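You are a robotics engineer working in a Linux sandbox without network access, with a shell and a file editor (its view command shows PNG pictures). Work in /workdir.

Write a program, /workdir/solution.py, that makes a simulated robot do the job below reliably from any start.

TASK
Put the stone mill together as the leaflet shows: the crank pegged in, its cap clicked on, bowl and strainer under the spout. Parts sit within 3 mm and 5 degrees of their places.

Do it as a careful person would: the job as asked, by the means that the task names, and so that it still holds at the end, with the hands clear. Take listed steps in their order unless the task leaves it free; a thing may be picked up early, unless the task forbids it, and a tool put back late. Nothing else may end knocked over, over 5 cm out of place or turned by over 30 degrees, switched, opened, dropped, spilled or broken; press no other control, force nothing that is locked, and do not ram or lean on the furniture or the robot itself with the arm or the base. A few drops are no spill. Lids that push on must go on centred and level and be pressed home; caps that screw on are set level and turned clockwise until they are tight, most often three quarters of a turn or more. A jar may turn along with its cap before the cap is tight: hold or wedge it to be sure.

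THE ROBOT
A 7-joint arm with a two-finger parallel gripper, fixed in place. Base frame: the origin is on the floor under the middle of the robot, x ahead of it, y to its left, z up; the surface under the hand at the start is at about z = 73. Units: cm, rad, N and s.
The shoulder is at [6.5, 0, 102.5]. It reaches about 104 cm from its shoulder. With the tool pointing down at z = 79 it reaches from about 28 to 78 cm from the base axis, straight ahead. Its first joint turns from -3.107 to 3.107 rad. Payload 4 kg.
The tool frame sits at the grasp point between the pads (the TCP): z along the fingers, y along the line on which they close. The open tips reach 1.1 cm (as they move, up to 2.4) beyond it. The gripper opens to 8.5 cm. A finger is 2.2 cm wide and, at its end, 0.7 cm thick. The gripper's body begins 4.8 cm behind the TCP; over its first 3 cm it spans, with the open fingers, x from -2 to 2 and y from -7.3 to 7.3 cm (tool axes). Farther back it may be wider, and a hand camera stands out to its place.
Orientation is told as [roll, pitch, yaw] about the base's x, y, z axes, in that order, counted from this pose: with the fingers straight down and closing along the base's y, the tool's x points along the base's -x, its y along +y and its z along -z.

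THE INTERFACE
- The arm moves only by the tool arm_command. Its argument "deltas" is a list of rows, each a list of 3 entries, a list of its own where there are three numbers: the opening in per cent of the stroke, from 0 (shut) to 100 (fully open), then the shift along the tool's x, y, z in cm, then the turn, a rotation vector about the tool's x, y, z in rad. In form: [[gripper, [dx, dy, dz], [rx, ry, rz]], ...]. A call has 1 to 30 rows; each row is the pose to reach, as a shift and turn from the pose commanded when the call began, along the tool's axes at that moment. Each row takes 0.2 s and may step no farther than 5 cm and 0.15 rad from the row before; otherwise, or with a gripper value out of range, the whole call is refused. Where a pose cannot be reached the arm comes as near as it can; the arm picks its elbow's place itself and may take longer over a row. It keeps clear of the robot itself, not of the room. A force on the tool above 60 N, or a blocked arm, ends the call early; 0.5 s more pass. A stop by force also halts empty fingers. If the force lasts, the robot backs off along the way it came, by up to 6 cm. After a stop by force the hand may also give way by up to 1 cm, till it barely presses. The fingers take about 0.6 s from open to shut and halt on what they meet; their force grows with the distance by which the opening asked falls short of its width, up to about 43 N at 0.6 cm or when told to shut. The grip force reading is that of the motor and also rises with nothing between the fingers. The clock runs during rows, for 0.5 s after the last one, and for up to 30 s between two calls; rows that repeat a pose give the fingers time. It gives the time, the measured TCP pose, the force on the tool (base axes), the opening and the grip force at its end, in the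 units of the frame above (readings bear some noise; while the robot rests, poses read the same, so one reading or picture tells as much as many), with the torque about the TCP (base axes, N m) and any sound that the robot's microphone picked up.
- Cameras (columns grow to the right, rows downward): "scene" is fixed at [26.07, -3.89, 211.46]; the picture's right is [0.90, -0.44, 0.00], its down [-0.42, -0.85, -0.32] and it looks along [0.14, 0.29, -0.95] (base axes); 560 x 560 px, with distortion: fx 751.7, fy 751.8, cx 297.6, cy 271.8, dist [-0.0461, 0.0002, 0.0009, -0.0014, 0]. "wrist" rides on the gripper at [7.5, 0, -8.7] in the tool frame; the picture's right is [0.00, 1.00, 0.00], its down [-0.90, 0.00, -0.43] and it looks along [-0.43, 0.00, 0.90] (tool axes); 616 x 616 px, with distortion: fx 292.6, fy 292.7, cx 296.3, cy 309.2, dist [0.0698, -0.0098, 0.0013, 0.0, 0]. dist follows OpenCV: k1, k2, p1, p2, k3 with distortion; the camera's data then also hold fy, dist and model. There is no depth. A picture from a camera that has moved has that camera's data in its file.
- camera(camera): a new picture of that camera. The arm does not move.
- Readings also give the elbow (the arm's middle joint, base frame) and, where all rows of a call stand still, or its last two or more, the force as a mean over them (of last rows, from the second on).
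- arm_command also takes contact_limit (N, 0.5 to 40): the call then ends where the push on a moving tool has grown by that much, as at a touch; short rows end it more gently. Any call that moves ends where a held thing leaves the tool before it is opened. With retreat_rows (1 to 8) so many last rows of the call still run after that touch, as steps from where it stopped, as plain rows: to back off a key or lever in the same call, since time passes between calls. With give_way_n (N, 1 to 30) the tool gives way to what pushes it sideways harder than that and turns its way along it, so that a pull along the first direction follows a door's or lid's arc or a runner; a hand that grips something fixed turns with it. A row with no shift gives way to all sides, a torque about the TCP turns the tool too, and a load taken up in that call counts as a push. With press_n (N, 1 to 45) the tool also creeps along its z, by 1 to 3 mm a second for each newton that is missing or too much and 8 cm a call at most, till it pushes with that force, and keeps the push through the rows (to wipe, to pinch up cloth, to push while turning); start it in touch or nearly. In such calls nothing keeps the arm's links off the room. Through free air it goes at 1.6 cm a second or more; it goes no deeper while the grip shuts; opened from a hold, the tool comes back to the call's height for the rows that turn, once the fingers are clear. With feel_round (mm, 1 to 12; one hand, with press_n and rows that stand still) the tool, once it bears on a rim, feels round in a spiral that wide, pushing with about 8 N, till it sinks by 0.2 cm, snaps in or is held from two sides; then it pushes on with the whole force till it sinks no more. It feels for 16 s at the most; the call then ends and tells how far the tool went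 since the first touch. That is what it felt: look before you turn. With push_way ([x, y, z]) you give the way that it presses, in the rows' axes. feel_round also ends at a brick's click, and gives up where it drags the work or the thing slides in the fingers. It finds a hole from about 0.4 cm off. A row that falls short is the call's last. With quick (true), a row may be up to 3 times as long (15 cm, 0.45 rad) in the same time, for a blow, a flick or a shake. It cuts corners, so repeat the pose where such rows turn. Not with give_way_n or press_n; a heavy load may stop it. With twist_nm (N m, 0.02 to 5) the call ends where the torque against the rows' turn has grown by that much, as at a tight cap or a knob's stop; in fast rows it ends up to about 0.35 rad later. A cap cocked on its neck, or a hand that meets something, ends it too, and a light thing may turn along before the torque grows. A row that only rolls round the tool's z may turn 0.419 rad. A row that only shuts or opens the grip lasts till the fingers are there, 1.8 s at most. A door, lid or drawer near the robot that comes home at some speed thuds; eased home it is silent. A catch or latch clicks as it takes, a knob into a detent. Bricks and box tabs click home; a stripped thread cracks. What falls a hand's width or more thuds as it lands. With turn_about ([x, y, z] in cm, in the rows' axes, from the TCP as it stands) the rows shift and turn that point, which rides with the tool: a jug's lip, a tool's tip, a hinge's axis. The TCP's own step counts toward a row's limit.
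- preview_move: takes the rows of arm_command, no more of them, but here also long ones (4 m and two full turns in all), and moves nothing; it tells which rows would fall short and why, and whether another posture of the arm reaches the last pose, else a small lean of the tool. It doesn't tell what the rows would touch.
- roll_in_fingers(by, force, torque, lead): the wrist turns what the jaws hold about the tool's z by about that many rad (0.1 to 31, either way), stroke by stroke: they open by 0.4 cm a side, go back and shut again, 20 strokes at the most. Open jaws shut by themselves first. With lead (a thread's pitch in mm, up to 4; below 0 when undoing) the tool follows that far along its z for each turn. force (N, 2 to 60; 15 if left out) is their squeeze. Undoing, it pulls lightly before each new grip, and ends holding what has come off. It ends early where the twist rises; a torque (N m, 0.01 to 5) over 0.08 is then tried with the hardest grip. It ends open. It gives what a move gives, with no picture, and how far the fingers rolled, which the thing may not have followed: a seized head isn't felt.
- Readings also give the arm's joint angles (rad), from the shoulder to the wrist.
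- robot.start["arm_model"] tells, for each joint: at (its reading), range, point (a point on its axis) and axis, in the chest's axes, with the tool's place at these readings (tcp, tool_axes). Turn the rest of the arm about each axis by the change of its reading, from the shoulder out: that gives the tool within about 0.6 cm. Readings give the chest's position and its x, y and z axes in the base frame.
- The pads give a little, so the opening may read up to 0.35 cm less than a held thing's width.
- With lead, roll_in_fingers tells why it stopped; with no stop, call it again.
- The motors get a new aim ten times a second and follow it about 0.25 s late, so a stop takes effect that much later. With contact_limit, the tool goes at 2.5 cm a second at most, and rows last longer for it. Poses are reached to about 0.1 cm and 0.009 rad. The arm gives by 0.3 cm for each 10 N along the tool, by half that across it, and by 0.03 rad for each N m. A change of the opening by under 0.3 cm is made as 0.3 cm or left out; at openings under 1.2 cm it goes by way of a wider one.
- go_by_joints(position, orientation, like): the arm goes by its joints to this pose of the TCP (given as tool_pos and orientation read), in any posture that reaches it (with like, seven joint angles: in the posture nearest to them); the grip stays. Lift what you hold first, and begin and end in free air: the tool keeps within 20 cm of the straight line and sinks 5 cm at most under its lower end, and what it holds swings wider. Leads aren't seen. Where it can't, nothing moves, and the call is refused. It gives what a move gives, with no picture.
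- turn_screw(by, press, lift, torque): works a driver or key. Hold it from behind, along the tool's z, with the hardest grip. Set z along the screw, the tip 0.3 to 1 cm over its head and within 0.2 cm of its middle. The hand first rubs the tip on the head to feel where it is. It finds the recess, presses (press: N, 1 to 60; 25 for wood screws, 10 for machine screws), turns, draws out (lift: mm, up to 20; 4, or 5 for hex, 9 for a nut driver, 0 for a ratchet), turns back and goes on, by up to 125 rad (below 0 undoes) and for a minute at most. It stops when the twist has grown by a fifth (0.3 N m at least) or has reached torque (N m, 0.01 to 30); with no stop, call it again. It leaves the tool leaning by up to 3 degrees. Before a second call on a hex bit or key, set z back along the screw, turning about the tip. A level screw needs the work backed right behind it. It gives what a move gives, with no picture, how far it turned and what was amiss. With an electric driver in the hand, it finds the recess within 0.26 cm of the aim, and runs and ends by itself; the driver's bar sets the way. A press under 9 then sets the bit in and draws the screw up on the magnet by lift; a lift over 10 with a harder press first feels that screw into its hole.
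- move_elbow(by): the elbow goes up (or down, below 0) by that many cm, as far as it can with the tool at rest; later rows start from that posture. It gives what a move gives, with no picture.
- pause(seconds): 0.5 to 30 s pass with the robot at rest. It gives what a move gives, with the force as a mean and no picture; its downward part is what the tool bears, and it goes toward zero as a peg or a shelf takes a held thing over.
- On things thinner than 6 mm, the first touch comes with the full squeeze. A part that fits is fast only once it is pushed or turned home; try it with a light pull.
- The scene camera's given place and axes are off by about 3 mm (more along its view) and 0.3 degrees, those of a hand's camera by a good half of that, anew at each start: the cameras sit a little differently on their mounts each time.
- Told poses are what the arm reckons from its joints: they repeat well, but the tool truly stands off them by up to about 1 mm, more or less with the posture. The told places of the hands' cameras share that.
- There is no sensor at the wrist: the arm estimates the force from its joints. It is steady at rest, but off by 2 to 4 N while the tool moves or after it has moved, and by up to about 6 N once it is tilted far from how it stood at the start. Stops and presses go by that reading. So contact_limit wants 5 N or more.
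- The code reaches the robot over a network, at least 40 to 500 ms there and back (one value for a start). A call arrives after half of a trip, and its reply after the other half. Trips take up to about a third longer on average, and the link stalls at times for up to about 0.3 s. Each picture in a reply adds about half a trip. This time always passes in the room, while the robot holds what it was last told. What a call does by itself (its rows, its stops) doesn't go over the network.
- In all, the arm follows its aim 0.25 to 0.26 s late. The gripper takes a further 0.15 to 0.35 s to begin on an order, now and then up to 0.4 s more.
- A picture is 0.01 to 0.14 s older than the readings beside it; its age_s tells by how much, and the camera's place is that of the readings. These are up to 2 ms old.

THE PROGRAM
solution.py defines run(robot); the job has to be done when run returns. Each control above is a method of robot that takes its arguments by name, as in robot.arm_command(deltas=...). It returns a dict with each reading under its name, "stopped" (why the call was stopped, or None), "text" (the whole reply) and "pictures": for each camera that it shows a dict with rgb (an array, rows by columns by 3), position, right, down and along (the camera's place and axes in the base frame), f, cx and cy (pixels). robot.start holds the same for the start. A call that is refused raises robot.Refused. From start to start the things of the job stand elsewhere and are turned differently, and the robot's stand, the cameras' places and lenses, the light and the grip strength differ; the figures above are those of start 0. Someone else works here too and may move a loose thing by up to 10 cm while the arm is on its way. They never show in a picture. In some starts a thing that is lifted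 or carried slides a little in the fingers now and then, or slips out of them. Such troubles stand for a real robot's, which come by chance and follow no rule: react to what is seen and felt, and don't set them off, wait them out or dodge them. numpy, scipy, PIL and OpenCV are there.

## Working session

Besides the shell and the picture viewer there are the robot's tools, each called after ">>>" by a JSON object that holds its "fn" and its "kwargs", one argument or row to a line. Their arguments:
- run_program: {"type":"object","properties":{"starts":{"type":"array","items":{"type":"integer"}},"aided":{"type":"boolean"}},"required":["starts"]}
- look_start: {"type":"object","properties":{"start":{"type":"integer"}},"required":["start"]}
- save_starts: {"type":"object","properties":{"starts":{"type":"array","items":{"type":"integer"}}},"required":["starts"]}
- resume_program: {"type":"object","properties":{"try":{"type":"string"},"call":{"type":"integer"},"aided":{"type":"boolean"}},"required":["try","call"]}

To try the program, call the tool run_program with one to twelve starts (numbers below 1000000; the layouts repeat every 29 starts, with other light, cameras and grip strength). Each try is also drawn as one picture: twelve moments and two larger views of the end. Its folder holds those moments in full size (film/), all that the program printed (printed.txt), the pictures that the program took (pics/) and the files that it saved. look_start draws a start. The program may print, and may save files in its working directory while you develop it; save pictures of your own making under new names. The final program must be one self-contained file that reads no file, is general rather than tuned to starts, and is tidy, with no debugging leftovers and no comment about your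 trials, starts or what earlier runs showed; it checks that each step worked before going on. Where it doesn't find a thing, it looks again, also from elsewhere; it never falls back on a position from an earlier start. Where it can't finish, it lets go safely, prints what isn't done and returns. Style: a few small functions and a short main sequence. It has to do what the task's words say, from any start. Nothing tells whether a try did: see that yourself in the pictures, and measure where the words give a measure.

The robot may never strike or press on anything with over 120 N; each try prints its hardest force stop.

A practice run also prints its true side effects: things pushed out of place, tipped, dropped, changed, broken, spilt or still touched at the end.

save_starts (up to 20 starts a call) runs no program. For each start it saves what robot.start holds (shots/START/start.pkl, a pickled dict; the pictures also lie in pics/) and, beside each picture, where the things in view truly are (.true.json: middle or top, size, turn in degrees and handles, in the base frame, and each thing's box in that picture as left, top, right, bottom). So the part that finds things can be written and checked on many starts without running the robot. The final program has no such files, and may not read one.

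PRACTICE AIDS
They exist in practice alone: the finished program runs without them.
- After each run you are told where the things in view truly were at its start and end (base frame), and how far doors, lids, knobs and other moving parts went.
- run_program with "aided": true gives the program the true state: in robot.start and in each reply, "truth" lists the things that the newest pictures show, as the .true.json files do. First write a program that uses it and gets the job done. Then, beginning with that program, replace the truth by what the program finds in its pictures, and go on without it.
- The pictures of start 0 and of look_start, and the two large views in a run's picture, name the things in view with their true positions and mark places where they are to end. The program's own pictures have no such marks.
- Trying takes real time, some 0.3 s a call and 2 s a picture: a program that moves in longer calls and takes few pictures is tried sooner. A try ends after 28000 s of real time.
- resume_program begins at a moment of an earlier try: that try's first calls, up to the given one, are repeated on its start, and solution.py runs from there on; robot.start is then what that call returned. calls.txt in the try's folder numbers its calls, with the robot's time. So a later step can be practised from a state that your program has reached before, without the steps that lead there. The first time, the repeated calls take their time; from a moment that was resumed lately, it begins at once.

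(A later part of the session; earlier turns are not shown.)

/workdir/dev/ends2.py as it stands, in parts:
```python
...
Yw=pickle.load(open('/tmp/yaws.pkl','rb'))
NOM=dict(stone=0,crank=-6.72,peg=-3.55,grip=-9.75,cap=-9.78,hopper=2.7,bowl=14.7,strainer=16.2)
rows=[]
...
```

>>> {"fn": "run_program", "kwargs": {
  "starts": [173,174,175,176,177,178,179,180,181,182,192,196],
  "aided": true
}}

```text
start 173: the program ran to its end; ended at 814 s after 413 calls; force stops 0; side effects: none; picture: runs/051_start173/film.png
truly, at the start (base frame, cm): mill bed middle [53.3, 34.3, 78.9], turned -34.0 degrees; bronze bush middle [31.8, 45.1, 74.1], turned 16.0 degrees; pivot pin middle [20.8, 33.0, 75.6], turned -30.0 degrees; upper millstone middle [43.1, 59.8, 75.7], turned 124.0 degrees; crank arm middle [37.1, 18.9, 74.0], turned -164.0 degrees; locking peg middle [27.6, 49.5, 75.1], turned -45.0 degrees; crank spindle middle [28.0, 28.7, 77.7], turned -30.0 degrees; crank grip middle [46.7, 17.8, 75.5], turned -145.0 degrees; bean hopper middle [16.5, 37.5, 75.3], turned -134.0 degrees; soy milk bowl middle [71.7, 18.4, 75.1], turned 105.0 degrees; strainer middle [60.6, -2.7, 74.4], turned -22.0 degrees; spindle cap middle [52.8, 7.6, 73.7], turned 166.0 degrees; peg block middle [26.8, 29.4, 74.2], turned -30.0 degrees
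truly, at the end (base frame, cm): mill bed middle [53.3, 34.3, 78.9], turned -34.0 degrees; upper millstone middle [48.8, 37.4, 87.5], turned -34.0 degrees; crank arm middle [43.3, 41.2, 87.9], turned -35.0 degrees; locking peg middle [45.9, 39.4, 89.4], turned -70.0 degrees; crank grip middle [40.7, 42.9, 91.8], turned -88.0 degrees; bean hopper middle [51.1, 35.9, 91.3], turned -174.0 degrees; soy milk bowl middle [60.9, 29.1, 76.6], turned 121.0 degrees; strainer middle [62.2, 28.3, 78.2], turned -34.0 degrees; spindle cap middle [40.7, 43.0, 95.2], turned -152.0 degrees; peg block middle [26.8, 29.4, 74.2], turned -31.0 degrees; red cake box lid flap middle [20.5, 50.6, 73.1], turned to 0.0 degrees (shut 90.0, open 0.0); red cake box lid middle [13.7, 57.5, 73.1], turned to 0.0 degrees (shut 90.0, open 0.0); red cake box right lid wing middle [7.5, 50.8, 73.1], turned to 0.0 degrees (shut 90.0, open 0.0); red cake box left lid wing middle [20.3, 63.7, 73.1], turned to 0.0 degrees (shut 90.0, open 0.0)
truly, parts that move: red cake box lid flap turns from 90 (shut) to 0 (open) degrees: 0 at the start, 0 to 0 on the way, 0 at the end; red cake box right lid wing turns from 90 (shut) to 0 (open) degrees: 0 at the start, 0 to 0 on the way, 0 at the end; red cake box lid turns from 90 (shut) to 0 (open) degrees: 0 at the start, 0 to 0 on the way, 0 at the end; red cake box left lid wing turns from 90 (shut) to 0 (open) degrees: 0 at the start, 0 to 0 on the way, 0 at the end
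71 bush: it slipped out of the fingers
279 crank: it is not where it was
813 The mill is put together.

start 174: the program ran to its end; ended at 722 s after 386 calls; force stops 0; side effects: none; picture: runs/051_start174/film.png
truly, at the start (base frame, cm): mill bed middle [49.1, 40.1, 78.9], turned -49.0 degrees; bronze bush middle [42.6, 16.1, 74.1], turned 60.0 degrees; pivot pin middle [19.8, 47.4, 75.6], turned -42.0 degrees; upper millstone middle [38.4, 63.6, 75.7], turned 175.0 degrees; crank arm middle [23.5, 26.6, 74.0], turned 156.0 degrees; locking peg middle [17.9, 34.3, 75.1], turned 3.0 degrees; crank spindle middle [26.1, 41.8, 77.7], turned -42.0 degrees; crank grip middle [38.7, 19.6, 75.5], turned -168.0 degrees; bean hopper middle [10.4, 43.1, 75.3], turned -134.0 degrees; soy milk bowl middle [69.2, 14.6, 75.1], turned -1.0 degrees; strainer middle [51.9, 10.4, 74.4], turned -148.0 degrees; spindle cap middle [47.2, 23.2, 73.7], turned 10.0 degrees; peg block middle [25.0, 42.8, 74.2], turned -42.0 degrees; red cake box lid flap middle [17.0, 54.2, 73.1], turned to 0.0 degrees (shut 90.0, open 0.0); red cake box right lid wing middle [3.9, 54.3, 73.1], turned to 0.0 degrees (shut 90.0, open 0.0); red cake box lid middle [10.2, 61.0, 73.1], turned to 0.0 degrees (shut 90.0, open 0.0)
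truly, at the end (base frame, cm): mill bed middle [49.1, 40.1, 78.9], turned -49.0 degrees; upper millstone middle [45.6, 44.2, 87.5], turned -48.0 degrees; crank arm middle [41.2, 49.3, 87.9], turned -50.0 degrees; locking peg middle [43.3, 46.8, 89.4], turned -16.0 degrees; crank spindle middle [39.3, 51.6, 91.1], turned -53.0 degrees; crank grip middle [39.3, 51.7, 91.8], turned 78.0 degrees; bean hopper middle [47.4, 42.2, 91.3], turned -177.0 degrees; soy milk bowl middle [55.0, 33.1, 76.6], turned 92.0 degrees; strainer middle [56.0, 32.0, 78.2], turned -50.0 degrees; spindle cap middle [39.2, 51.7, 95.2], turned 19.0 degrees; peg block middle [25.1, 42.8, 74.2], turned -41.0 degrees; red cake box lid flap middle [17.0, 54.2, 73.1], turned to 0.0 degrees (shut 90.0, open 0.0); red cake box lid middle [10.2, 61.0, 73.1], turned to 0.0 degrees (shut 90.0, open 0.0); red cake box right lid wing middle [3.9, 54.3, 73.1], turned to 0.0 degrees (shut 90.0, open 0.0); red cake box left lid wing middle [16.8, 67.2, 73.1], turned to 0.0 degrees (shut 90.0, open 0.0)
truly, parts that move: red cake box lid flap turns from 90 (shut) to 0 (open) degrees: 0 at the start, 0 to 0 on the way, 0 at the end; red cake box right lid wing turns from 90 (shut) to 0 (open) degrees: 0 at the start, 0 to 0 on the way, 0 at the end; red cake box lid turns from 90 (shut) to 0 (open) degrees: 0 at the start, 0 to 0 on the way, 0 at the end; red cake box left lid wing turns from 90 (shut) to 0 (open) degrees: 0 at the start, 0 to 0 on the way, 0 at the end
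434 cap: it is not where it was
722 The mill is put together.

start 175: the program ran to its end; ended at 819 s after 441 calls; force stops 0; side effects: none; picture: runs/051_start175/film.png
truly, at the start (base frame, cm): mill bed middle [49.0, 47.7, 78.9], turned -52.0 degrees; bronze bush middle [33.2, 38.7, 74.1], turned -51.0 degrees; pivot pin middle [18.2, 51.5, 75.6], turned -45.0 degrees; upper millstone middle [32.5, 69.6, 75.7], turned 122.0 degrees; crank arm middle [33.8, 27.4, 74.0], turned -81.0 degrees; locking peg middle [23.4, 58.0, 75.1], turned 165.0 degrees; crank spindle middle [24.2, 45.5, 77.7], turned -45.0 degrees; crank grip middle [54.3, 23.1, 75.5], turned 59.0 degrees; bean hopper middle [13.8, 53.6, 75.5], turned 120.0 degrees; soy milk bowl middle [68.8, 31.3, 75.1], turned -83.0 degrees; strainer middle [51.8, 11.5, 74.4], turned 132.0 degrees; spindle cap middle [48.3, 21.2, 73.7], turned -135.0 degrees; peg block middle [23.2, 46.5, 74.2], turned -45.0 degrees
truly, at the end (base frame, cm): mill bed middle [49.0, 47.7, 78.9], turned -52.0 degrees; upper millstone middle [45.7, 52.1, 87.5], turned -51.0 degrees; crank arm middle [41.5, 57.3, 87.9], turned -52.0 degrees; locking peg middle [43.5, 54.8, 89.4], turned 149.0 degrees; crank spindle middle [39.6, 59.8, 91.1], turned -43.0 degrees; crank grip middle [39.6, 59.8, 91.8], turned 99.0 degrees; bean hopper middle [47.4, 49.9, 91.3], turned 177.0 degrees; soy milk bowl middle [54.6, 40.5, 76.6], turned -74.0 degrees; strainer middle [55.5, 39.3, 78.2], turned -53.0 degrees; spindle cap middle [39.6, 59.8, 95.2], turned -50.0 degrees; peg block middle [23.2, 46.6, 74.2], turned -45.0 degrees; red cake box lid flap middle [12.0, 56.7, 73.2], turned to -0.0 degrees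 (shut 90.0, open 0.0); red cake box left lid wing middle [13.9, 69.6, 73.2], turned to 0.0 degrees (shut 90.0, open 0.0); red cake box lid middle [6.4, 64.5, 73.2], turned to 0.0 degrees (shut 90.0, open 0.0)
truly, parts that move: red cake box lid flap turns from 90 (shut) to 0 (open) degrees: -0 at the start, -0 to -0 on the way, -0 at the end; red cake box left lid wing turns from 90 (shut) to 0 (open) degrees: 0 at the start, 0 to 0 on the way, 0 at the end; red cake box lid turns from 90 (shut) to 0 (open) degrees: 0 at the start, 0 to 0 on the way, 0 at the end; red cake box right lid wing turns from 90 (shut) to 0 (open) degrees: 0 at the start, 0 to 0 on the way, 0 at the end; red cake box left back ear turns from 90 (shut) to 0 (open) degrees: 0 at the start, 0 to 0 on the way, 0 at the end
98 pin: these have been moved: hopper
157 pin: these have been moved: hopper
819 The mill is put together.

start 176: the program ran to its end; ended at 739 s after 358 calls; force stops 0; side effects: none; picture: runs/051_start176/film.png
truly, at the start (base frame, cm): mill bed middle [68.9, -13.6, 78.9], turned -91.0 degrees; bronze bush middle [53.1, -13.1, 74.1], turned 74.0 degrees; pivot pin middle [44.6, 19.9, 75.6], turned -92.0 degrees; upper millstone middle [73.3, 15.1, 75.7], turned -82.0 degrees; crank arm middle [45.7, -4.4, 74.0], turned 71.0 degrees; locking peg middle [51.3, 2.2, 75.1], turned -27.0 degrees; crank spindle middle [44.3, 11.5, 77.7], turned -92.0 degrees; crank grip middle [55.7, 12.3, 75.5], turned -118.0 degrees; bean hopper middle [45.8, 27.5, 75.6], turned -145.0 degrees; soy milk bowl middle [71.5, -39.5, 75.1], turned -68.0 degrees; strainer middle [48.4, -33.5, 74.4], turned 85.0 degrees; spindle cap middle [59.7, -34.6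, 73.7], turned -134.0 degrees
truly, at the end (base frame, cm): mill bed middle [68.9, -13.6, 78.9], turned -91.0 degrees; upper millstone middle [69.0, -8.1, 87.5], turned -90.0 degrees; crank arm middle [69.0, -1.3, 87.9], turned -91.0 degrees; locking peg middle [69.0, -4.5, 89.4], turned -31.0 degrees; crank grip middle [69.1, 1.7, 91.8], turned 151.0 degrees; bean hopper middle [69.0, -10.8, 91.3], turned 179.0 degrees; soy milk bowl middle [68.9, -22.8, 76.6], turned 24.0 degrees; strainer middle [68.9, -24.3, 78.2], turned -91.0 degrees; spindle cap middle [69.1, 1.8, 95.2], turned -90.0 degrees; peg block middle [44.3, 12.9, 74.2], turned -92.0 degrees; mill leaflet middle [94.2, -0.6, 86.3], turned -93.0 degrees; red cake box lid flap middle [48.3, 26.6, 73.1], turned to 0.0 degrees (shut 90.0, open 0.0)
truly, parts that move: red cake box lid flap turns from 90 (shut) to 0 (open) degrees: -0 at the start, -0 to -0 on the way, 0 at the end; red cake box right lid wing turns from 90 (shut) to 0 (open) degrees: 0 at the start, 0 to 0 on the way, 0 at the end; red cake box lid turns from 90 (shut) to 0 (open) degrees: -0 at the start, -0 to -0 on the way, -0 at the end; red cake box left lid wing turns from 90 (shut) to 0 (open) degrees: 0 at the start, 0 to 0 on the way, 0 at the end
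739 The mill is put together.

start 177: the program ran to its end; ended at 721 s after 352 calls; force stops 0; side effects: none; picture: runs/051_start177/film.png
truly, at the start (base frame, cm): mill bed middle [54.7, 44.3, 78.9], turned -45.0 degrees; bronze bush middle [36.5, 45.0, 74.1], turned -17.0 degrees; pivot pin middle [27.1, 44.9, 75.6], turned -43.0 degrees; upper millstone middle [40.0, 63.5, 75.7], turned -125.0 degrees; crank arm middle [60.2, 20.9, 74.0], turned -109.0 degrees; locking peg middle [31.6, 26.2, 75.1], turned -125.0 degrees; crank spindle middle [33.2, 39.2, 77.7], turned -43.0 degrees; crank grip middle [47.3, 17.0, 75.5], turned -42.0 degrees; bean hopper middle [20.7, 49.8, 75.6], turned -80.0 degrees; soy milk bowl middle [78.1, 16.9, 75.1], turned 31.0 degrees; strainer middle [66.6, 3.8, 74.4], turned 159.0 degrees; spindle cap middle [29.1, 32.0, 73.7], turned 118.0 degrees
truly, at the end (base frame, cm): mill bed middle [54.7, 44.3, 78.9], turned -45.0 degrees; upper millstone middle [50.9, 48.2, 87.5], turned -44.0 degrees; crank arm middle [46.1, 52.9, 87.9], turned -45.0 degrees; locking peg middle [48.4, 50.7, 89.4], turned -128.0 degrees; crank grip middle [43.9, 55.1, 91.8], turned -7.0 degrees; bean hopper middle [52.8, 46.4, 91.3], turned -111.0 degrees; soy milk bowl middle [61.2, 37.9, 76.6], turned 121.0 degrees; strainer middle [62.3, 36.9, 78.2], turned -44.0 degrees; spindle cap middle [43.9, 55.2, 95.2], turned 122.0 degrees; peg block middle [32.1, 40.2, 74.2], turned -42.0 degrees; red cake box lid flap middle [23.9, 54.4, 73.1], turned to -0.0 degrees (shut 90.0, open 0.0); red cake box lid middle [16.0, 59.9, 73.2], turned to 0.0 degrees (shut 90.0, open 0.0); red cake box right lid wing middle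 [11.1, 52.3, 73.2], turned to 0.1 degrees (shut 90.0, open 0.0); red cake box left lid wing middle [21.5, 67.2, 73.2], turned to -0.0 degrees (shut 90.0, open 0.0)
truly, parts that move: red cake box right lid wing turns from 90 (shut) to 0 (open) degrees: 0 at the start, 0 to 0.1 on the way, 0.1 at the end; red cake box lid flap turns from 90 (shut) to 0 (open) degrees: -0 at the start, -0 to -0 on the way, -0 at the end; red cake box lid turns from 90 (shut) to 0 (open) degrees: -0 at the start, -0 to -0 on the way, 0 at the end; red cake box left lid wing turns from 90 (shut) to 0 (open) degrees: 0 at the start, 0 to 0 on the way, -0 at the end
721 The mill is put together.

start 178: the program ran to its end; ended at 870 s after 387 calls; force stops 0; side effects: none; picture: runs/051_start178/film.png
truly, at the start (base frame, cm): mill bed middle [54.6, 38.0, 78.9], turned -46.0 degrees; bronze bush middle [49.7, 19.7, 74.1], turned 58.0 degrees; pivot pin middle [31.6, 39.9, 75.6], turned -41.0 degrees; upper millstone middle [43.4, 62.7, 75.7], turned 76.0 degrees; crank arm middle [33.7, 25.9, 74.0], turned -59.0 degrees; locking peg middle [36.9, 55.7, 75.1], turned 170.0 degrees; crank spindle middle [38.0, 34.4, 77.7], turned -41.0 degrees; crank grip middle [45.1, 14.5, 75.5], turned 138.0 degrees; bean hopper middle [16.9, 42.4, 75.3], turned -23.0 degrees; soy milk bowl middle [77.6, 21.8, 75.1], turned 58.0 degrees; strainer middle [63.1, 8.3, 74.4], turned -111.0 degrees; spindle cap middle [38.8, 18.9, 73.7], turned -110.0 degrees; peg block middle [36.9, 35.3, 74.2], turned -41.0 degrees
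truly, at the end (base frame, cm): mill bed middle [54.6, 38.0, 78.9], turned -46.0 degrees; upper millstone middle [50.9, 42.0, 87.5], turned -46.0 degrees; crank arm middle [46.2, 46.8, 87.9], turned -46.0 degrees; locking peg middle [48.4, 44.5, 89.4], turned 164.0 degrees; crank spindle middle [44.1, 49.0, 91.1], turned -44.0 degrees; crank grip middle [44.1, 49.1, 91.8], turned 151.0 degrees; bean hopper middle [52.8, 40.0, 91.3], turned -52.0 degrees; soy milk bowl middle [61.1, 31.4, 76.6], turned 107.0 degrees; strainer middle [62.2, 30.2, 78.2], turned -47.0 degrees; spindle cap middle [44.0, 49.1, 95.2], turned -80.0 degrees; peg block middle [36.8, 35.2, 74.2], turned -41.0 degrees; red cake box lid flap middle [24.0, 54.2, 73.1], turned to 0.0 degrees (shut 90.0, open 0.0); red cake box lid middle [17.2, 61.0, 73.1], turned to 0.0 degrees (shut 90.0, open 0.0); red cake box right lid wing middle [11.0, 54.3, 73.1], turned to 0.0 degrees (shut 90.0, open 0.0); red cake box left lid wing middle [23.8, 67.2, 73.1], turned to 0.0 degrees (shut 90.0, open 0.0); mill leaflet middle [79.2, 48.4, 86.3], turned -38.0 degrees
truly, parts that move: red cake box lid flap turns from 90 (shut) to 0 (open) degrees: 0 at the start, 0 to 0 on the way, 0 at the end; red cake box right lid wing turns from 90 (shut) to 0 (open) degrees: 0 at the start, 0 to 0 on the way, 0 at the end; red cake box lid turns from 90 (shut) to 0 (open) degrees: 0 at the start, 0 to 0 on the way, 0 at the end; red cake box left lid wing turns from 90 (shut) to 0 (open) degrees: 0 at the start, 0 to 0 on the way, 0 at the end
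156 stone: it is not where it was
869 The mill is put together.

start 179: the program ran to its end; ended at 765 s after 389 calls; force stops 0; side effects: none; picture: runs/051_start179/film.png
truly, at the start (base frame, cm): mill bed middle [60.4, 32.0, 78.9], turned -137.0 degrees; bronze bush middle [31.9, 40.2, 74.1], turned 12.0 degrees; pivot pin middle [25.4, 38.1, 75.6], turned -44.0 degrees; upper millstone middle [39.7, 48.2, 75.7], turned -85.0 degrees; crank arm middle [41.7, 19.9, 74.0], turned -108.0 degrees; locking peg middle [31.7, 56.1, 75.1], turned 167.0 degrees; crank spindle middle [31.5, 32.3, 77.7], turned -44.0 degrees; crank grip middle [46.6, 38.0, 75.5], turned -153.0 degrees; bean hopper middle [23.4, 27.4, 75.3], turned 26.0 degrees; soy milk bowl middle [73.7, 18.4, 75.1], turned 125.0 degrees; strainer middle [54.3, 3.0, 74.4], turned -15.0 degrees; spindle cap middle [67.8, 12.2, 73.7], turned 42.0 degrees; peg block middle [30.5, 33.2, 74.2], turned -44.0 degrees
truly, at the end (base frame, cm): mill bed middle [60.4, 32.0, 78.9], turned -137.0 degrees; upper millstone middle [64.3, 35.7, 87.5], turned -137.0 degrees; crank arm middle [69.2, 40.3, 87.9], turned -137.0 degrees; locking peg middle [66.8, 38.1, 89.4], turned 143.0 degrees; crank spindle middle [71.5, 42.4, 91.1], turned 10.0 degrees; crank grip middle [71.5, 42.4, 91.8], turned -78.0 degrees; bean hopper middle [62.3, 33.9, 91.3], turned 4.0 degrees; soy milk bowl middle [53.8, 25.7, 76.6], turned 130.0 degrees; strainer middle [52.7, 24.6, 78.2], turned -137.0 degrees; spindle cap middle [71.5, 42.4, 95.2], turned 62.0 degrees; peg block middle [30.5, 33.2, 74.2], turned -44.0 degrees; red cake box lid flap middle [24.0, 47.1, 73.1], turned to 0.0 degrees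 (shut 90.0, open 0.0); mill leaflet middle [79.3, 51.0, 86.3], turned -45.0 degrees; red cake box left lid wing middle [23.9, 60.1, 73.1], turned to 0.0 degrees (shut 90.0, open 0.0)
truly, parts that move: red cake box lid flap turns from 90 (shut) to 0 (open) degrees: 0 at the start, 0 to 0 on the way, 0 at the end; red cake box right lid wing turns from 90 (shut) to 0 (open) degrees: 0 at the start, 0 to 0 on the way, 0 at the end; red cake box lid turns from 90 (shut) to 0 (open) degrees: 0 at the start, 0 to 0 on the way, 0 at the end; red cake box left lid wing turns from 90 (shut) to 0 (open) degrees: 0 at the start, 0 to 0 on the way, 0 at the end
765 The mill is put together.

start 180: the program ran to its end; ended at 678 s after 330 calls; force stops 0; side effects: none; picture: runs/051_start180/film.png
truly, at the start (base frame, cm): mill bed middle [61.6, 30.8, 78.9], turned -44.0 degrees; bronze bush middle [37.9, 19.9, 74.1], turned 60.0 degrees; pivot pin middle [22.2, 41.4, 75.6], turned -45.0 degrees; upper millstone middle [43.8, 53.5, 75.7], turned -44.0 degrees; crank arm middle [45.9, 43.3, 74.0], turned 46.0 degrees; locking peg middle [35.9, 45.7, 75.1], turned 155.0 degrees; crank spindle middle [28.2, 35.4, 77.7], turned -45.0 degrees; crank grip middle [48.5, 22.2, 75.5], turned -84.0 degrees; bean hopper middle [39.7, 27.3, 75.3], turned 100.0 degrees; soy milk bowl middle [80.8, 14.6, 75.1], turned -88.0 degrees; strainer middle [57.7, 1.4, 74.4], turned 7.0 degrees; spindle cap middle [59.0, 15.4, 73.7], turned -113.0 degrees
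truly, at the end (base frame, cm): mill bed middle [61.6, 30.8, 78.9], turned -44.0 degrees; upper millstone middle [57.7, 34.6, 87.5], turned -44.0 degrees; crank arm middle [52.9, 39.3, 87.9], turned -44.0 degrees; locking peg middle [55.2, 37.0, 89.4], turned 132.0 degrees; crank grip middle [50.7, 41.4, 91.8], turned -43.0 degrees; bean hopper middle [59.7, 32.7, 91.3], turned 83.0 degrees; soy milk bowl middle [68.0, 24.6, 76.6], turned -23.0 degrees; strainer middle [69.0, 23.5, 78.2], turned -44.0 degrees; spindle cap middle [50.6, 41.5, 95.2], turned -90.0 degrees; peg block middle [27.2, 36.4, 74.2], turned -45.0 degrees; mill leaflet middle [65.0, 61.4, 86.3], turned -47.0 degrees; red cake box lid flap middle [20.5, 50.6, 73.1], turned to 0.0 degrees (shut 90.0, open 0.0)
truly, parts that move: red cake box lid flap turns from 90 (shut) to 0 (open) degrees: 0 at the start, 0 to 0 on the way, 0 at the end; red cake box right lid wing turns from 90 (shut) to 0 (open) degrees: 0 at the start, 0 to 0 on the way, 0 at the end; red cake box lid turns from 90 (shut) to 0 (open) degrees: 0 at the start, 0 to 0 on the way, 0 at the end; red cake box left lid wing turns from 90 (shut) to 0 (open) degrees: 0 at the start, 0 to 0 on the way, 0 at the end
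678 The mill is put together.

start 181: the program ran to its end; ended at 729 s after 365 calls; force stops 0; side effects: none; picture: runs/051_start181/film.png
truly, at the start (base frame, cm): mill bed middle [55.6, 35.7, 78.9], turned -63.0 degrees; bronze bush middle [41.3, 19.1, 74.1], turned -52.0 degrees; pivot pin middle [21.1, 42.2, 75.6], turned -39.0 degrees; upper millstone middle [40.3, 60.0, 75.7], turned -17.0 degrees; crank arm middle [34.2, 25.8, 74.0], turned 53.0 degrees; locking peg middle [33.8, 46.2, 75.1], turned 19.0 degrees; crank spindle middle [27.6, 36.9, 77.7], turned -39.0 degrees; crank grip middle [17.5, 31.4, 75.5], turned 121.0 degrees; bean hopper middle [6.6, 45.6, 75.6], turned -60.0 degrees; soy milk bowl middle [72.4, 8.0, 75.1], turned 138.0 degrees; strainer middle [50.7, 9.1, 74.4], turned 76.0 degrees; spindle cap middle [64.6, 15.8, 73.7], turned -101.0 degrees; peg block middle [26.5, 37.8, 74.2], turned -39.0 degrees; mill leaflet middle [76.5, 50.7, 86.3], turned -46.0 degrees
truly, at the end (base frame, cm): mill bed middle [55.6, 35.7, 78.9], turned -63.0 degrees; upper millstone middle [53.1, 40.6, 87.5], turned -63.0 degrees; crank arm middle [50.1, 46.6, 87.9], turned -64.0 degrees; locking peg middle [51.5, 43.7, 89.4], turned 2.0 degrees; crank spindle middle [48.7, 49.3, 91.1], turned -56.0 degrees; crank grip middle [48.7, 49.4, 91.8], turned 124.0 degrees; bean hopper middle [54.4, 38.3, 91.3], turned -113.0 degrees; soy milk bowl middle [59.7, 27.4, 76.6], turned -117.0 degrees; strainer middle [60.4, 26.0, 78.2], turned -63.0 degrees; spindle cap middle [48.7, 49.4, 95.2], turned -67.0 degrees; peg block middle [26.5, 37.8, 74.2], turned -39.0 degrees; red cake box lid flap middle [12.8, 47.3,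 73.2], turned to -0.0 degrees (shut 90.0, open 0.0); mill leaflet middle [76.5, 50.7, 86.3], turned -46.0 degrees; red cake box left lid wing middle [16.5, 59.7, 73.2], turned to -0.0 degrees (shut 90.0, open 0.0)
truly, parts that move: red cake box lid flap turns from 90 (shut) to 0 (open) degrees: 0 at the start, 0 to 0 on the way, -0 at the end; red cake box lid turns from 90 (shut) to 0 (open) degrees: -0 at the start, -0 to -0 on the way, 0 at the end; red cake box right lid wing turns from 90 (shut) to 0 (open) degrees: 0 at the start, 0 to 0 on the way, 0 at the end; red cake box left lid wing turns from 90 (shut) to 0 (open) degrees: 0 at the start, 0 to 0 on the way, -0 at the end; red cake box left back ear turns from 90 (shut) to 0 (open) degrees: 0 at the start, 0 to 0 on the way, 0 at the end
729 The mill is put together.

start 182: the program ran to its end; ended at 778 s after 366 calls; force stops 0; side effects: none; picture: runs/051_start182/film.png
truly, at the start (base frame, cm): mill bed middle [50.3, 8.0, 78.9], turned -90.0 degrees; bronze bush middle [33.6, -0.8, 74.1], turned -6.0 degrees; pivot pin middle [33.9, 33.4, 75.6], turned -81.0 degrees; upper millstone middle [47.5, 30.6, 75.7], turned 72.0 degrees; crank arm middle [30.3, -12.4, 74.0], turned 169.0 degrees; locking peg middle [59.3, 32.2, 75.1], turned 64.0 degrees; crank spindle middle [35.2, 25.1, 77.7], turned -81.0 degrees; crank grip middle [51.7, -12.2, 75.5], turned -7.0 degrees; bean hopper middle [31.5, 10.1, 75.3], turned 21.0 degrees; soy milk bowl middle [65.4, -19.6, 75.1], turned -17.0 degrees; strainer middle [33.3, -24.9, 74.4], turned -83.0 degrees; spindle cap middle [49.2, -16.6, 73.7], turned 67.0 degrees; peg block middle [35.0, 26.5, 74.2], turned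 -81.0 degrees; red cake box lid flap middle [40.3, 41.3, 73.1], turned to 0.0 degrees (shut 90.0, open 0.0); red cake box right lid wing middle [31.2, 50.6, 73.1], turned to 0.0 degrees (shut 90.0, open 0.0); red cake box lid middle [40.3, 50.9, 73.1], turned to 0.0 degrees (shut 90.0, open 0.0)
truly, at the end (base frame, cm): mill bed middle [50.3, 8.0, 78.9], turned -90.0 degrees; upper millstone middle [50.3, 13.4, 87.5], turned -90.0 degrees; crank arm middle [50.3, 20.1, 87.9], turned -91.0 degrees; locking peg middle [50.3, 16.9, 89.4], turned 36.0 degrees; crank spindle middle [50.4, 23.2, 91.1], turned -92.0 degrees; crank grip middle [50.4, 23.2, 91.8], turned -20.0 degrees; bean hopper middle [50.3, 10.7, 91.3], turned -9.0 degrees; soy milk bowl middle [50.3, -1.1, 76.6], turned 15.0 degrees; strainer middle [50.3, -2.6, 78.2], turned -90.0 degrees; spindle cap middle [50.4, 23.3, 95.2], turned 128.0 degrees; peg block middle [35.0, 26.5, 74.2], turned -81.0 degrees; red cake box lid flap middle [40.3, 41.3, 73.1], turned to 0.0 degrees (shut 90.0, open 0.0); mill leaflet middle [75.9, 17.6, 86.3], turned -86.0 degrees
truly, parts that move: red cake box lid flap turns from 90 (shut) to 0 (open) degrees: 0 at the start, 0 to 0 on the way, 0 at the end; red cake box right lid wing turns from 90 (shut) to 0 (open) degrees: 0 at the start, 0 to 0 on the way, 0 at the end; red cake box lid turns from 90 (shut) to 0 (open) degrees: 0 at the start, 0 to 0 on the way, 0 at the end; red cake box left lid wing turns from 90 (shut) to 0 (open) degrees: 0 at the start, 0 to 0 on the way, 0 at the end
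777 The mill is put together.

start 192: the program ran to its end; ended at 714 s after 369 calls; force stops 0; side effects: none; picture: runs/051_start192/film.png
truly, at the start (base frame, cm): mill bed middle [43.3, 50.8, 78.9], turned -56.0 degrees; bronze bush middle [25.2, 45.8, 74.1], turned -151.0 degrees; pivot pin middle [11.2, 51.5, 75.6], turned -45.0 degrees; upper millstone middle [26.6, 70.2, 75.7], turned -62.0 degrees; crank arm middle [38.0, 31.0, 74.0], turned 160.0 degrees; locking peg middle [11.2, 45.6, 75.1], turned -32.0 degrees; crank spindle middle [17.1, 45.5, 77.7], turned -45.0 degrees; crank grip middle [57.5, 27.3, 75.5], turned -44.0 degrees; bean hopper middle [13.8, 37.5, 75.3], turned -108.0 degrees; soy milk bowl middle [68.1, 32.7, 75.1], turned 108.0 degrees; strainer middle [49.4, 15.6, 74.4], turned 80.0 degrees; spindle cap middle [27.1, 33.2, 73.7], turned 150.0 degrees; peg block middle [16.1, 46.5, 74.2], turned -45.0 degrees; red cake box lid flap middle [9.9, 61.2, 73.1], turned to 0.0 degrees (shut 90.0, open 0.0); red cake box right lid wing middle [-3.1, 61.4, 73.1], turned to 0.0 degrees (shut 90.0, open 0.0); red cake box lid middle [3.1, 68.1, 73.1], turned to 0.0 degrees (shut 90.0, open 0.0)
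truly, at the end (base frame, cm): mill bed middle [43.3, 50.8, 78.9], turned -56.0 degrees; upper millstone middle [40.3, 55.3, 87.5], turned -55.0 degrees; crank arm middle [36.5, 60.9, 87.9], turned -57.0 degrees; locking peg middle [38.3, 58.2, 89.4], turned -7.0 degrees; crank spindle middle [34.8, 63.4, 91.1], turned -49.0 degrees; crank grip middle [34.8, 63.4, 91.8], turned -4.0 degrees; bean hopper middle [41.8, 53.1, 91.3], turned -135.0 degrees; soy milk bowl middle [48.4, 43.3, 76.6], turned 150.0 degrees; strainer middle [49.3, 42.0, 78.2], turned -56.0 degrees; spindle cap middle [34.7, 63.5, 95.2], turned 148.0 degrees; peg block middle [16.1, 46.6, 74.2], turned -45.0 degrees; red cake box lid flap middle [9.9, 61.2, 73.1], turned to 0.0 degrees (shut 90.0, open 0.0); mill leaflet middle [63.9, 64.1, 86.3], turned -41.0 degrees; red cake box lid middle [3.1, 68.1, 73.1], turned to 0.0 degrees (shut 90.0, open 0.0); red cake box left lid wing middle [9.7, 74.3, 73.1], turned to 0.0 degrees (shut 90.0, open 0.0)
truly, parts that move: red cake box lid flap turns from 90 (shut) to 0 (open) degrees: 0 at the start, 0 to 0 on the way, 0 at the end; red cake box right lid wing turns from 90 (shut) to 0 (open) degrees: 0 at the start, 0 to 0 on the way, 0 at the end; red cake box lid turns from 90 (shut) to 0 (open) degrees: 0 at the start, 0 to 0 on the way, 0 at the end; red cake box left lid wing turns from 90 (shut) to 0 (open) degrees: 0 at the start, 0 to 0 on the way, 0 at the end
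714 The mill is put together.

start 196: the program ran to its end; ended at 727 s after 368 calls; force stops 0; side effects: none; picture: runs/051_start196/film.png
truly, at the start (base frame, cm): mill bed middle [55.5, 44.7, 78.9], turned -43.0 degrees; bronze bush middle [44.6, 63.6, 74.1], turned -28.0 degrees; pivot pin middle [26.7, 44.3, 75.6], turned -71.0 degrees; upper millstone middle [34.9, 57.7, 75.7], turned 47.0 degrees; crank arm middle [42.7, 28.1, 74.0], turned -67.0 degrees; locking peg middle [28.9, 50.8, 75.1], turned 176.0 degrees; crank spindle middle [29.4, 36.3, 77.7], turned -71.0 degrees; crank grip middle [43.0, 17.3, 75.5], turned 1.0 degrees; bean hopper middle [14.9, 45.8, 75.3], turned 159.0 degrees; soy milk bowl middle [76.7, 18.7, 75.1], turned -131.0 degrees; strainer middle [57.7, 15.8, 74.4], turned -40.0 degrees; spindle cap middle [53.0, 25.0, 73.7], turned 56.0 degrees; peg block middle [28.9, 37.6, 74.2], turned -71.0 degrees; red cake box lid flap middle [20.5, 57.7, 73.1], turned to 0.0 degrees (shut 90.0, open 0.0); red cake box right lid wing middle [7.5, 57.9, 73.1], turned to 0.0 degrees (shut 90.0, open 0.0); red cake box lid middle [13.7, 64.5, 73.1], turned to 0.0 degrees (shut 90.0, open 0.0)
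truly, at the end (base frame, cm): mill bed middle [55.5, 44.7, 78.9], turned -43.0 degrees; upper millstone middle [51.5, 48.4, 87.5], turned -42.0 degrees; crank arm middle [46.5, 53.0, 87.9], turned -43.0 degrees; locking peg middle [48.9, 50.8, 89.4], turned 167.0 degrees; crank grip middle [44.2, 55.1, 91.8], turned 33.0 degrees; bean hopper middle [53.5, 46.6, 91.3], turned 118.0 degrees; soy milk bowl middle [62.3, 38.6, 76.6], turned -69.0 degrees; strainer middle [63.4, 37.5, 78.2], turned -43.0 degrees; spindle cap middle [44.2, 55.1, 95.2], turned 112.0 degrees; peg block middle [28.9, 37.6, 74.2], turned -71.0 degrees; red cake box lid flap middle [20.5, 57.7, 73.1], turned to 0.0 degrees (shut 90.0, open 0.0); red cake box lid middle [13.7, 64.5, 73.1], turned to 0.0 degrees (shut 90.0, open 0.0); mill leaflet middle [80.0, 54.5, 86.3], turned -51.0 degrees; red cake box left lid wing middle [20.3, 70.7, 73.1], turned to 0.0 degrees (shut 90.0, open 0.0)
truly, parts that move: red cake box lid flap turns from 90 (shut) to 0 (open) degrees: 0 at the start, 0 to 0 on the way, 0 at the end; red cake box right lid wing turns from 90 (shut) to 0 (open) degrees: 0 at the start, 0 to 0 on the way, 0 at the end; red cake box lid turns from 90 (shut) to 0 (open) degrees: 0 at the start, 0 to 0 on the way, 0 at the end; red cake box left lid wing turns from 90 (shut) to 0 (open) degrees: 0 at the start, 0 to 0 on the way, 0 at the end
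726 The mill is put together.
```

```bash
cd /workdir && sed -i 's/grip=-9.75,cap=-9.78/grip=-9.70,cap=-9.70/' dev/ends2.py && python dev/ends2.py $(ls runs | grep -E "^051_"); for r in runs/051_*; do echo $r $(grep CENTRE $r/log.txt | sed -E 's/.*CENTRE stone (\[[^]]*\]) cap (\[[^]]*\]).*/s\1c\2/'); done; grep -c "stone_error" runs/051_*/log.txt | tr '\n' ' '; grep -h "!" runs/051_*/log.txt | grep -v "contact\|snap" | cut -c1-200 | head -30
```

```text
173 stone +.04 +.01 crank +.07 +.04 cap -.11 +.06 hoppe +.08 +.08 bowl +.01 +.01 strai +.03 +.08 y +0.4 -0.6 | cap 0.13 
174 stone +.11 +.01 crank +.09 -.00 cap -.05 +.04 hoppe +.10 +.08 bowl -.05 -.08 strai -.06 -.04 y +1.4 -0.6 | peg 0.19 
175 stone +.00 +.08 crank +.04 -.07 cap -.12 -.04 hoppe +.08 +.08 bowl -.08 +.03 strai -.08 +.01 y +1.3 +0.3 | grip 0.13 
176 stone -.00 +.04 crank -.08 -.04 cap -.20 +.03 hoppe -.00 +.07 bowl -.00 +.10 strai -.00 +.12 y +0.6 -0.4 | cap 0.20 
177 stone +.06 +.08 crank +.06 +.02 cap -.14 +.10 hoppe -.03 +.15 bowl -.08 +.06 strai -.09 +.12 y +0.9 -0.1 | cap 0.17 
178 stone +.05 +.09 crank +.05 +.02 cap -.15 +.02 hoppe +.11 +.08 bowl +.06 +.13 strai +.19 +.10 y +0.3 +0.3 | strainer 0.21 
179 stone +.12 -.03 crank +.12 -.04 cap -.01 +.00 hoppe +.11 -.09 bowl -.08 +.08 strai -.02 +.13 y -0.2 -0.2 | peg 0.22 
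180 stone +.05 +.02 crank +.06 +.05 cap -.15 +.03 hoppe +.11 +.04 bowl -.29 -.00 strai -.31 -.10 y +0.1 +0.1 | strainer 0.32 !!
181 stone -.00 -.04 crank +.01 -.04 cap -.14 -.04 hoppe -.06 +.09 bowl +.06 -.05 strai +.12 -.05 y +0.4 -0.6 | grip 0.15 
182 stone +.10 +.00 crank +.12 +.00 cap -.10 +.10 hoppe +.10 +.00 bowl -.10 -.00 strai -.10 -.00 y -0.0 -1.0 | peg 0.15 
192 stone +.09 +.02 crank +.04 +.00 cap -.14 -.04 hoppe +.05 +.04 bowl -.13 +.04 strai -.05 +.06 y +1.0 -1.0 | cap 0.14 
196 stone +.05 -.02 crank -.02 -.06 cap -.16 -.09 hoppe +.04 +.03 bowl -.07 +.17 strai -.01 +.12 y +1.0 -0.0 | bowl 0.18 
stone mean [0.06 0.02] sd [0.04 0.04]
crank mean [ 0.05 -0.01] sd [0.06 0.04]
peg mean [ 0.1  -0.01] sd [0.07 0.04]
grip mean [-0.06  0.01] sd [0.06 0.06]
cap mean [-0.12  0.01] sd [0.05 0.06]
hopper mean [0.06 0.05] sd [0.06 0.05]
bowl mean [-0.06  0.04] sd [0.09 0.07]
strainer mean [-0.03  0.05] sd [0.12 0.07]
runs/051_start173 s[ 0.21 -0.03]c[0.05 0.16] s[ 0.04 -0. ]c[-0.11 0.09]
runs/051_start174 s[ 0.24 -0.05]c[0.02 0.09] s[0.13 0.03]c[-0.06 0.08]
runs/051_start175 s[ 0.24 -0. ]c[0.02 0.17] s[ 0.14 -0.01]c[-0.06 0.19] s[0.06 0.07]c[-0.13 0. ]
runs/051_start176 s[ 0.26 -0.02]c[0.1 0.12] s[0.11 0.06]c[-0.03 0.19] s[ 0.01 -0. ]c[-0.13 -0.01]
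runs/051_start177 s[ 0.27 -0.03]c[0.09 0.03] s[0.09 0.05]c[-0.06 0.17] s[0.02 0.05]c[-0.12 0.08]
runs/051_start178 s[0.28 0.02]c[0.09 0.2 ] s[0.15 0.05]c[-0.03 0.26] s[0.07 0.03]c[-0.1 0.02]
runs/051_start179 s[0.21 0.01]c[-0.08 0.11] s[ 0.12 -0.01]c[-0.09 0.07]
runs/051_start180 s[0.23 0.04]c[0.03 0.13] s[0.13 0.05]c[-0.05 0.06]
runs/051_start181 s[0.24 0.05]c[0.03 0.1 ] s[0.07 0.05]c[-0.1 0.15] s[-0. -0.]c[-0.16 -0.01]
runs/051_start182 s[ 0.22 -0.03]c[-0. 0.02] s[0.14 0.01]c[-0.07 0.23] s[0.09 0.02]c[-0.11 0.09]
runs/051_start192 s[ 0.25 -0.07]c[0.07 0.03] s[0.13 0.07]c[-0.05 0.25] s[0.08 0.02]c[-0.09 0.04]
runs/051_start196 s[0.28 0.04]c[0.02 0.12] s[0.18 0.05]c[-0.04 0.08] s[0. 0.05]c[-0.2 0.05] s[ 0.1 -0.04]c[-0.09 -0.05]
runs/051_start173/log.txt:5 runs/051_start174/log.txt:6 runs/051_start175/log.txt:9 runs/051_start176/log.txt:8 runs/051_start177/log.txt:8 runs/051_start178/log.txt:11 runs/051_start179/log.txt:6 runs/051_start180/log.txt:4 runs/051_start181/log.txt:10 runs/051_start182/log.txt:9 runs/051_start192/log.txt:10 runs/051_start196/log.txt:14    71     ! ['heard: thud', 'stopped in row 8: the held thing left the tool'] F [1.3 0.  0.4] z 90.8 w 0.00
  208     ! ['out of reach, approached as far as the arm can: row 1'] F [ 1.  -0.4 -0.9] z 89.0 w 8.51
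  212     ! ['out of reach, approached as far as the arm can: row 1'] F [ 1.  -0.2 -0.1] z 88.7 w 8.51
  331     ! ['out of reach, approached as far as the arm can: row 1'] F [ 2.5 -0.2 -1.4] z 94.9 w 8.51
  335     ! ['out of reach, approached as far as the arm can: row 1'] F [ 1.5 -0.4 -1.6] z 92.7 w 8.51
  760     ! ['out of reach, approached as far as the arm can: row 1'] F [ 1.5 -1.3 -1.6] z 89.0 w 8.51
  166     ! ['out of reach, approached as far as the arm can: row 1'] F [ 0.6 -0.9  0.1] z 88.7 w 8.53
  168     ! ['out of reach, approached as far as the arm can: row 1'] F [-1.1 -0.7  0.5] z 88.6 w 8.53
  221     ! ['out of reach, approached as far as the arm can: row 1'] F [0.8 0.5 0.3] z 93.9 w 8.53
  225     ! ['out of reach, approached as far as the arm can: row 1'] F [ 0.3 -0.1  0.2] z 90.9 w 8.53
  254     ! ['out of reach, approached as far as the arm can: row 1'] F [ 0.8 -1.3 -0.5] z 95.4 w 2.59
  257     ! ['out of reach, approached as far as the arm can: row 1'] F [ 0.  -0.6 -0.6] z 89.7 w 2.59
  394     ! ['out of reach, approached as far as the arm can: row 1'] F [ 1.4  0.  -0.6] z 101.8 w 2.52
  464     ! ['out of reach, approached as far as the arm can: row 1'] F [ 0.8 -0.3  0.9] z 98.9 w 8.53
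  523     ! ['out of reach, approached as far as the arm can: row 1'] F [ 0.4 -1.1  0.8] z 98.9 w 8.53
  575     ! ['out of reach, approached as far as the arm can: row 1'] F [ 0.1 -1.1  1.5] z 98.9 w 8.53
  583     ! ['out of reach, approached as far as the arm can: row 1'] F [-0.7 -0.2  1. ] z 91.1 w 8.53
  586     ! ['out of reach, approached as far as the arm can: row 1'] F [ 1.2 -0.7  0.5] z 88.7 w 8.53
  628     ! ['out of reach, approached as far as the arm can: row 1'] F [ 0.4 -0.9  1. ] z 89.5 w 8.53
  688     ! ['out of reach, approached as far as the arm can: row 1'] F [-0.9 -2.4  1. ] z 84.9 w 1.58
   95     ! ['out of reach, approached as far as the arm can: row 1'] F [0.5 0.5 0.5] z 88.6 w 8.51
  288     ! ['out of reach, approached as far as the arm can: row 1'] F [1.5 0.9 0. ] z 88.6 w 8.51
  347     ! ['out of reach, approached as far as the arm can: row 1'] F [0.4 0.6 0.2] z 91.2 w 8.51
  350     ! ['out of reach, approached as far as the arm can: row 1'] F [-0.1  0.6 -0.6] z 89.6 w 8.51
  353     ! ['out of reach, approached as far as the arm can: row 1'] F [ 0.  -0.1  0.6] z 88.6 w 8.51
  786     ! ['out of reach, approached as far as the arm can: row 1'] F [ 0.  -1.   0.2] z 85.0 w 1.60
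  258     ! ['out of reach, approached as far as the arm can: row 1'] F [1.  1.9 0.1] z 89.5 w 2.59
  231     ! ['out of reach, approached as far as the arm can: row 1'] F [-1.8 -2.1  0.7] z 90.1 w 8.51
  234     ! ['out of reach, approached as far as the arm can: row 1'] F [-1.2 -1.8 -0.1] z 88.6 w 8.51
  684     ! ['out of reach, approached as far as the arm can: row 1'] F [-0.8 -1.7 -0.1] z 83.4 w 1.61
```

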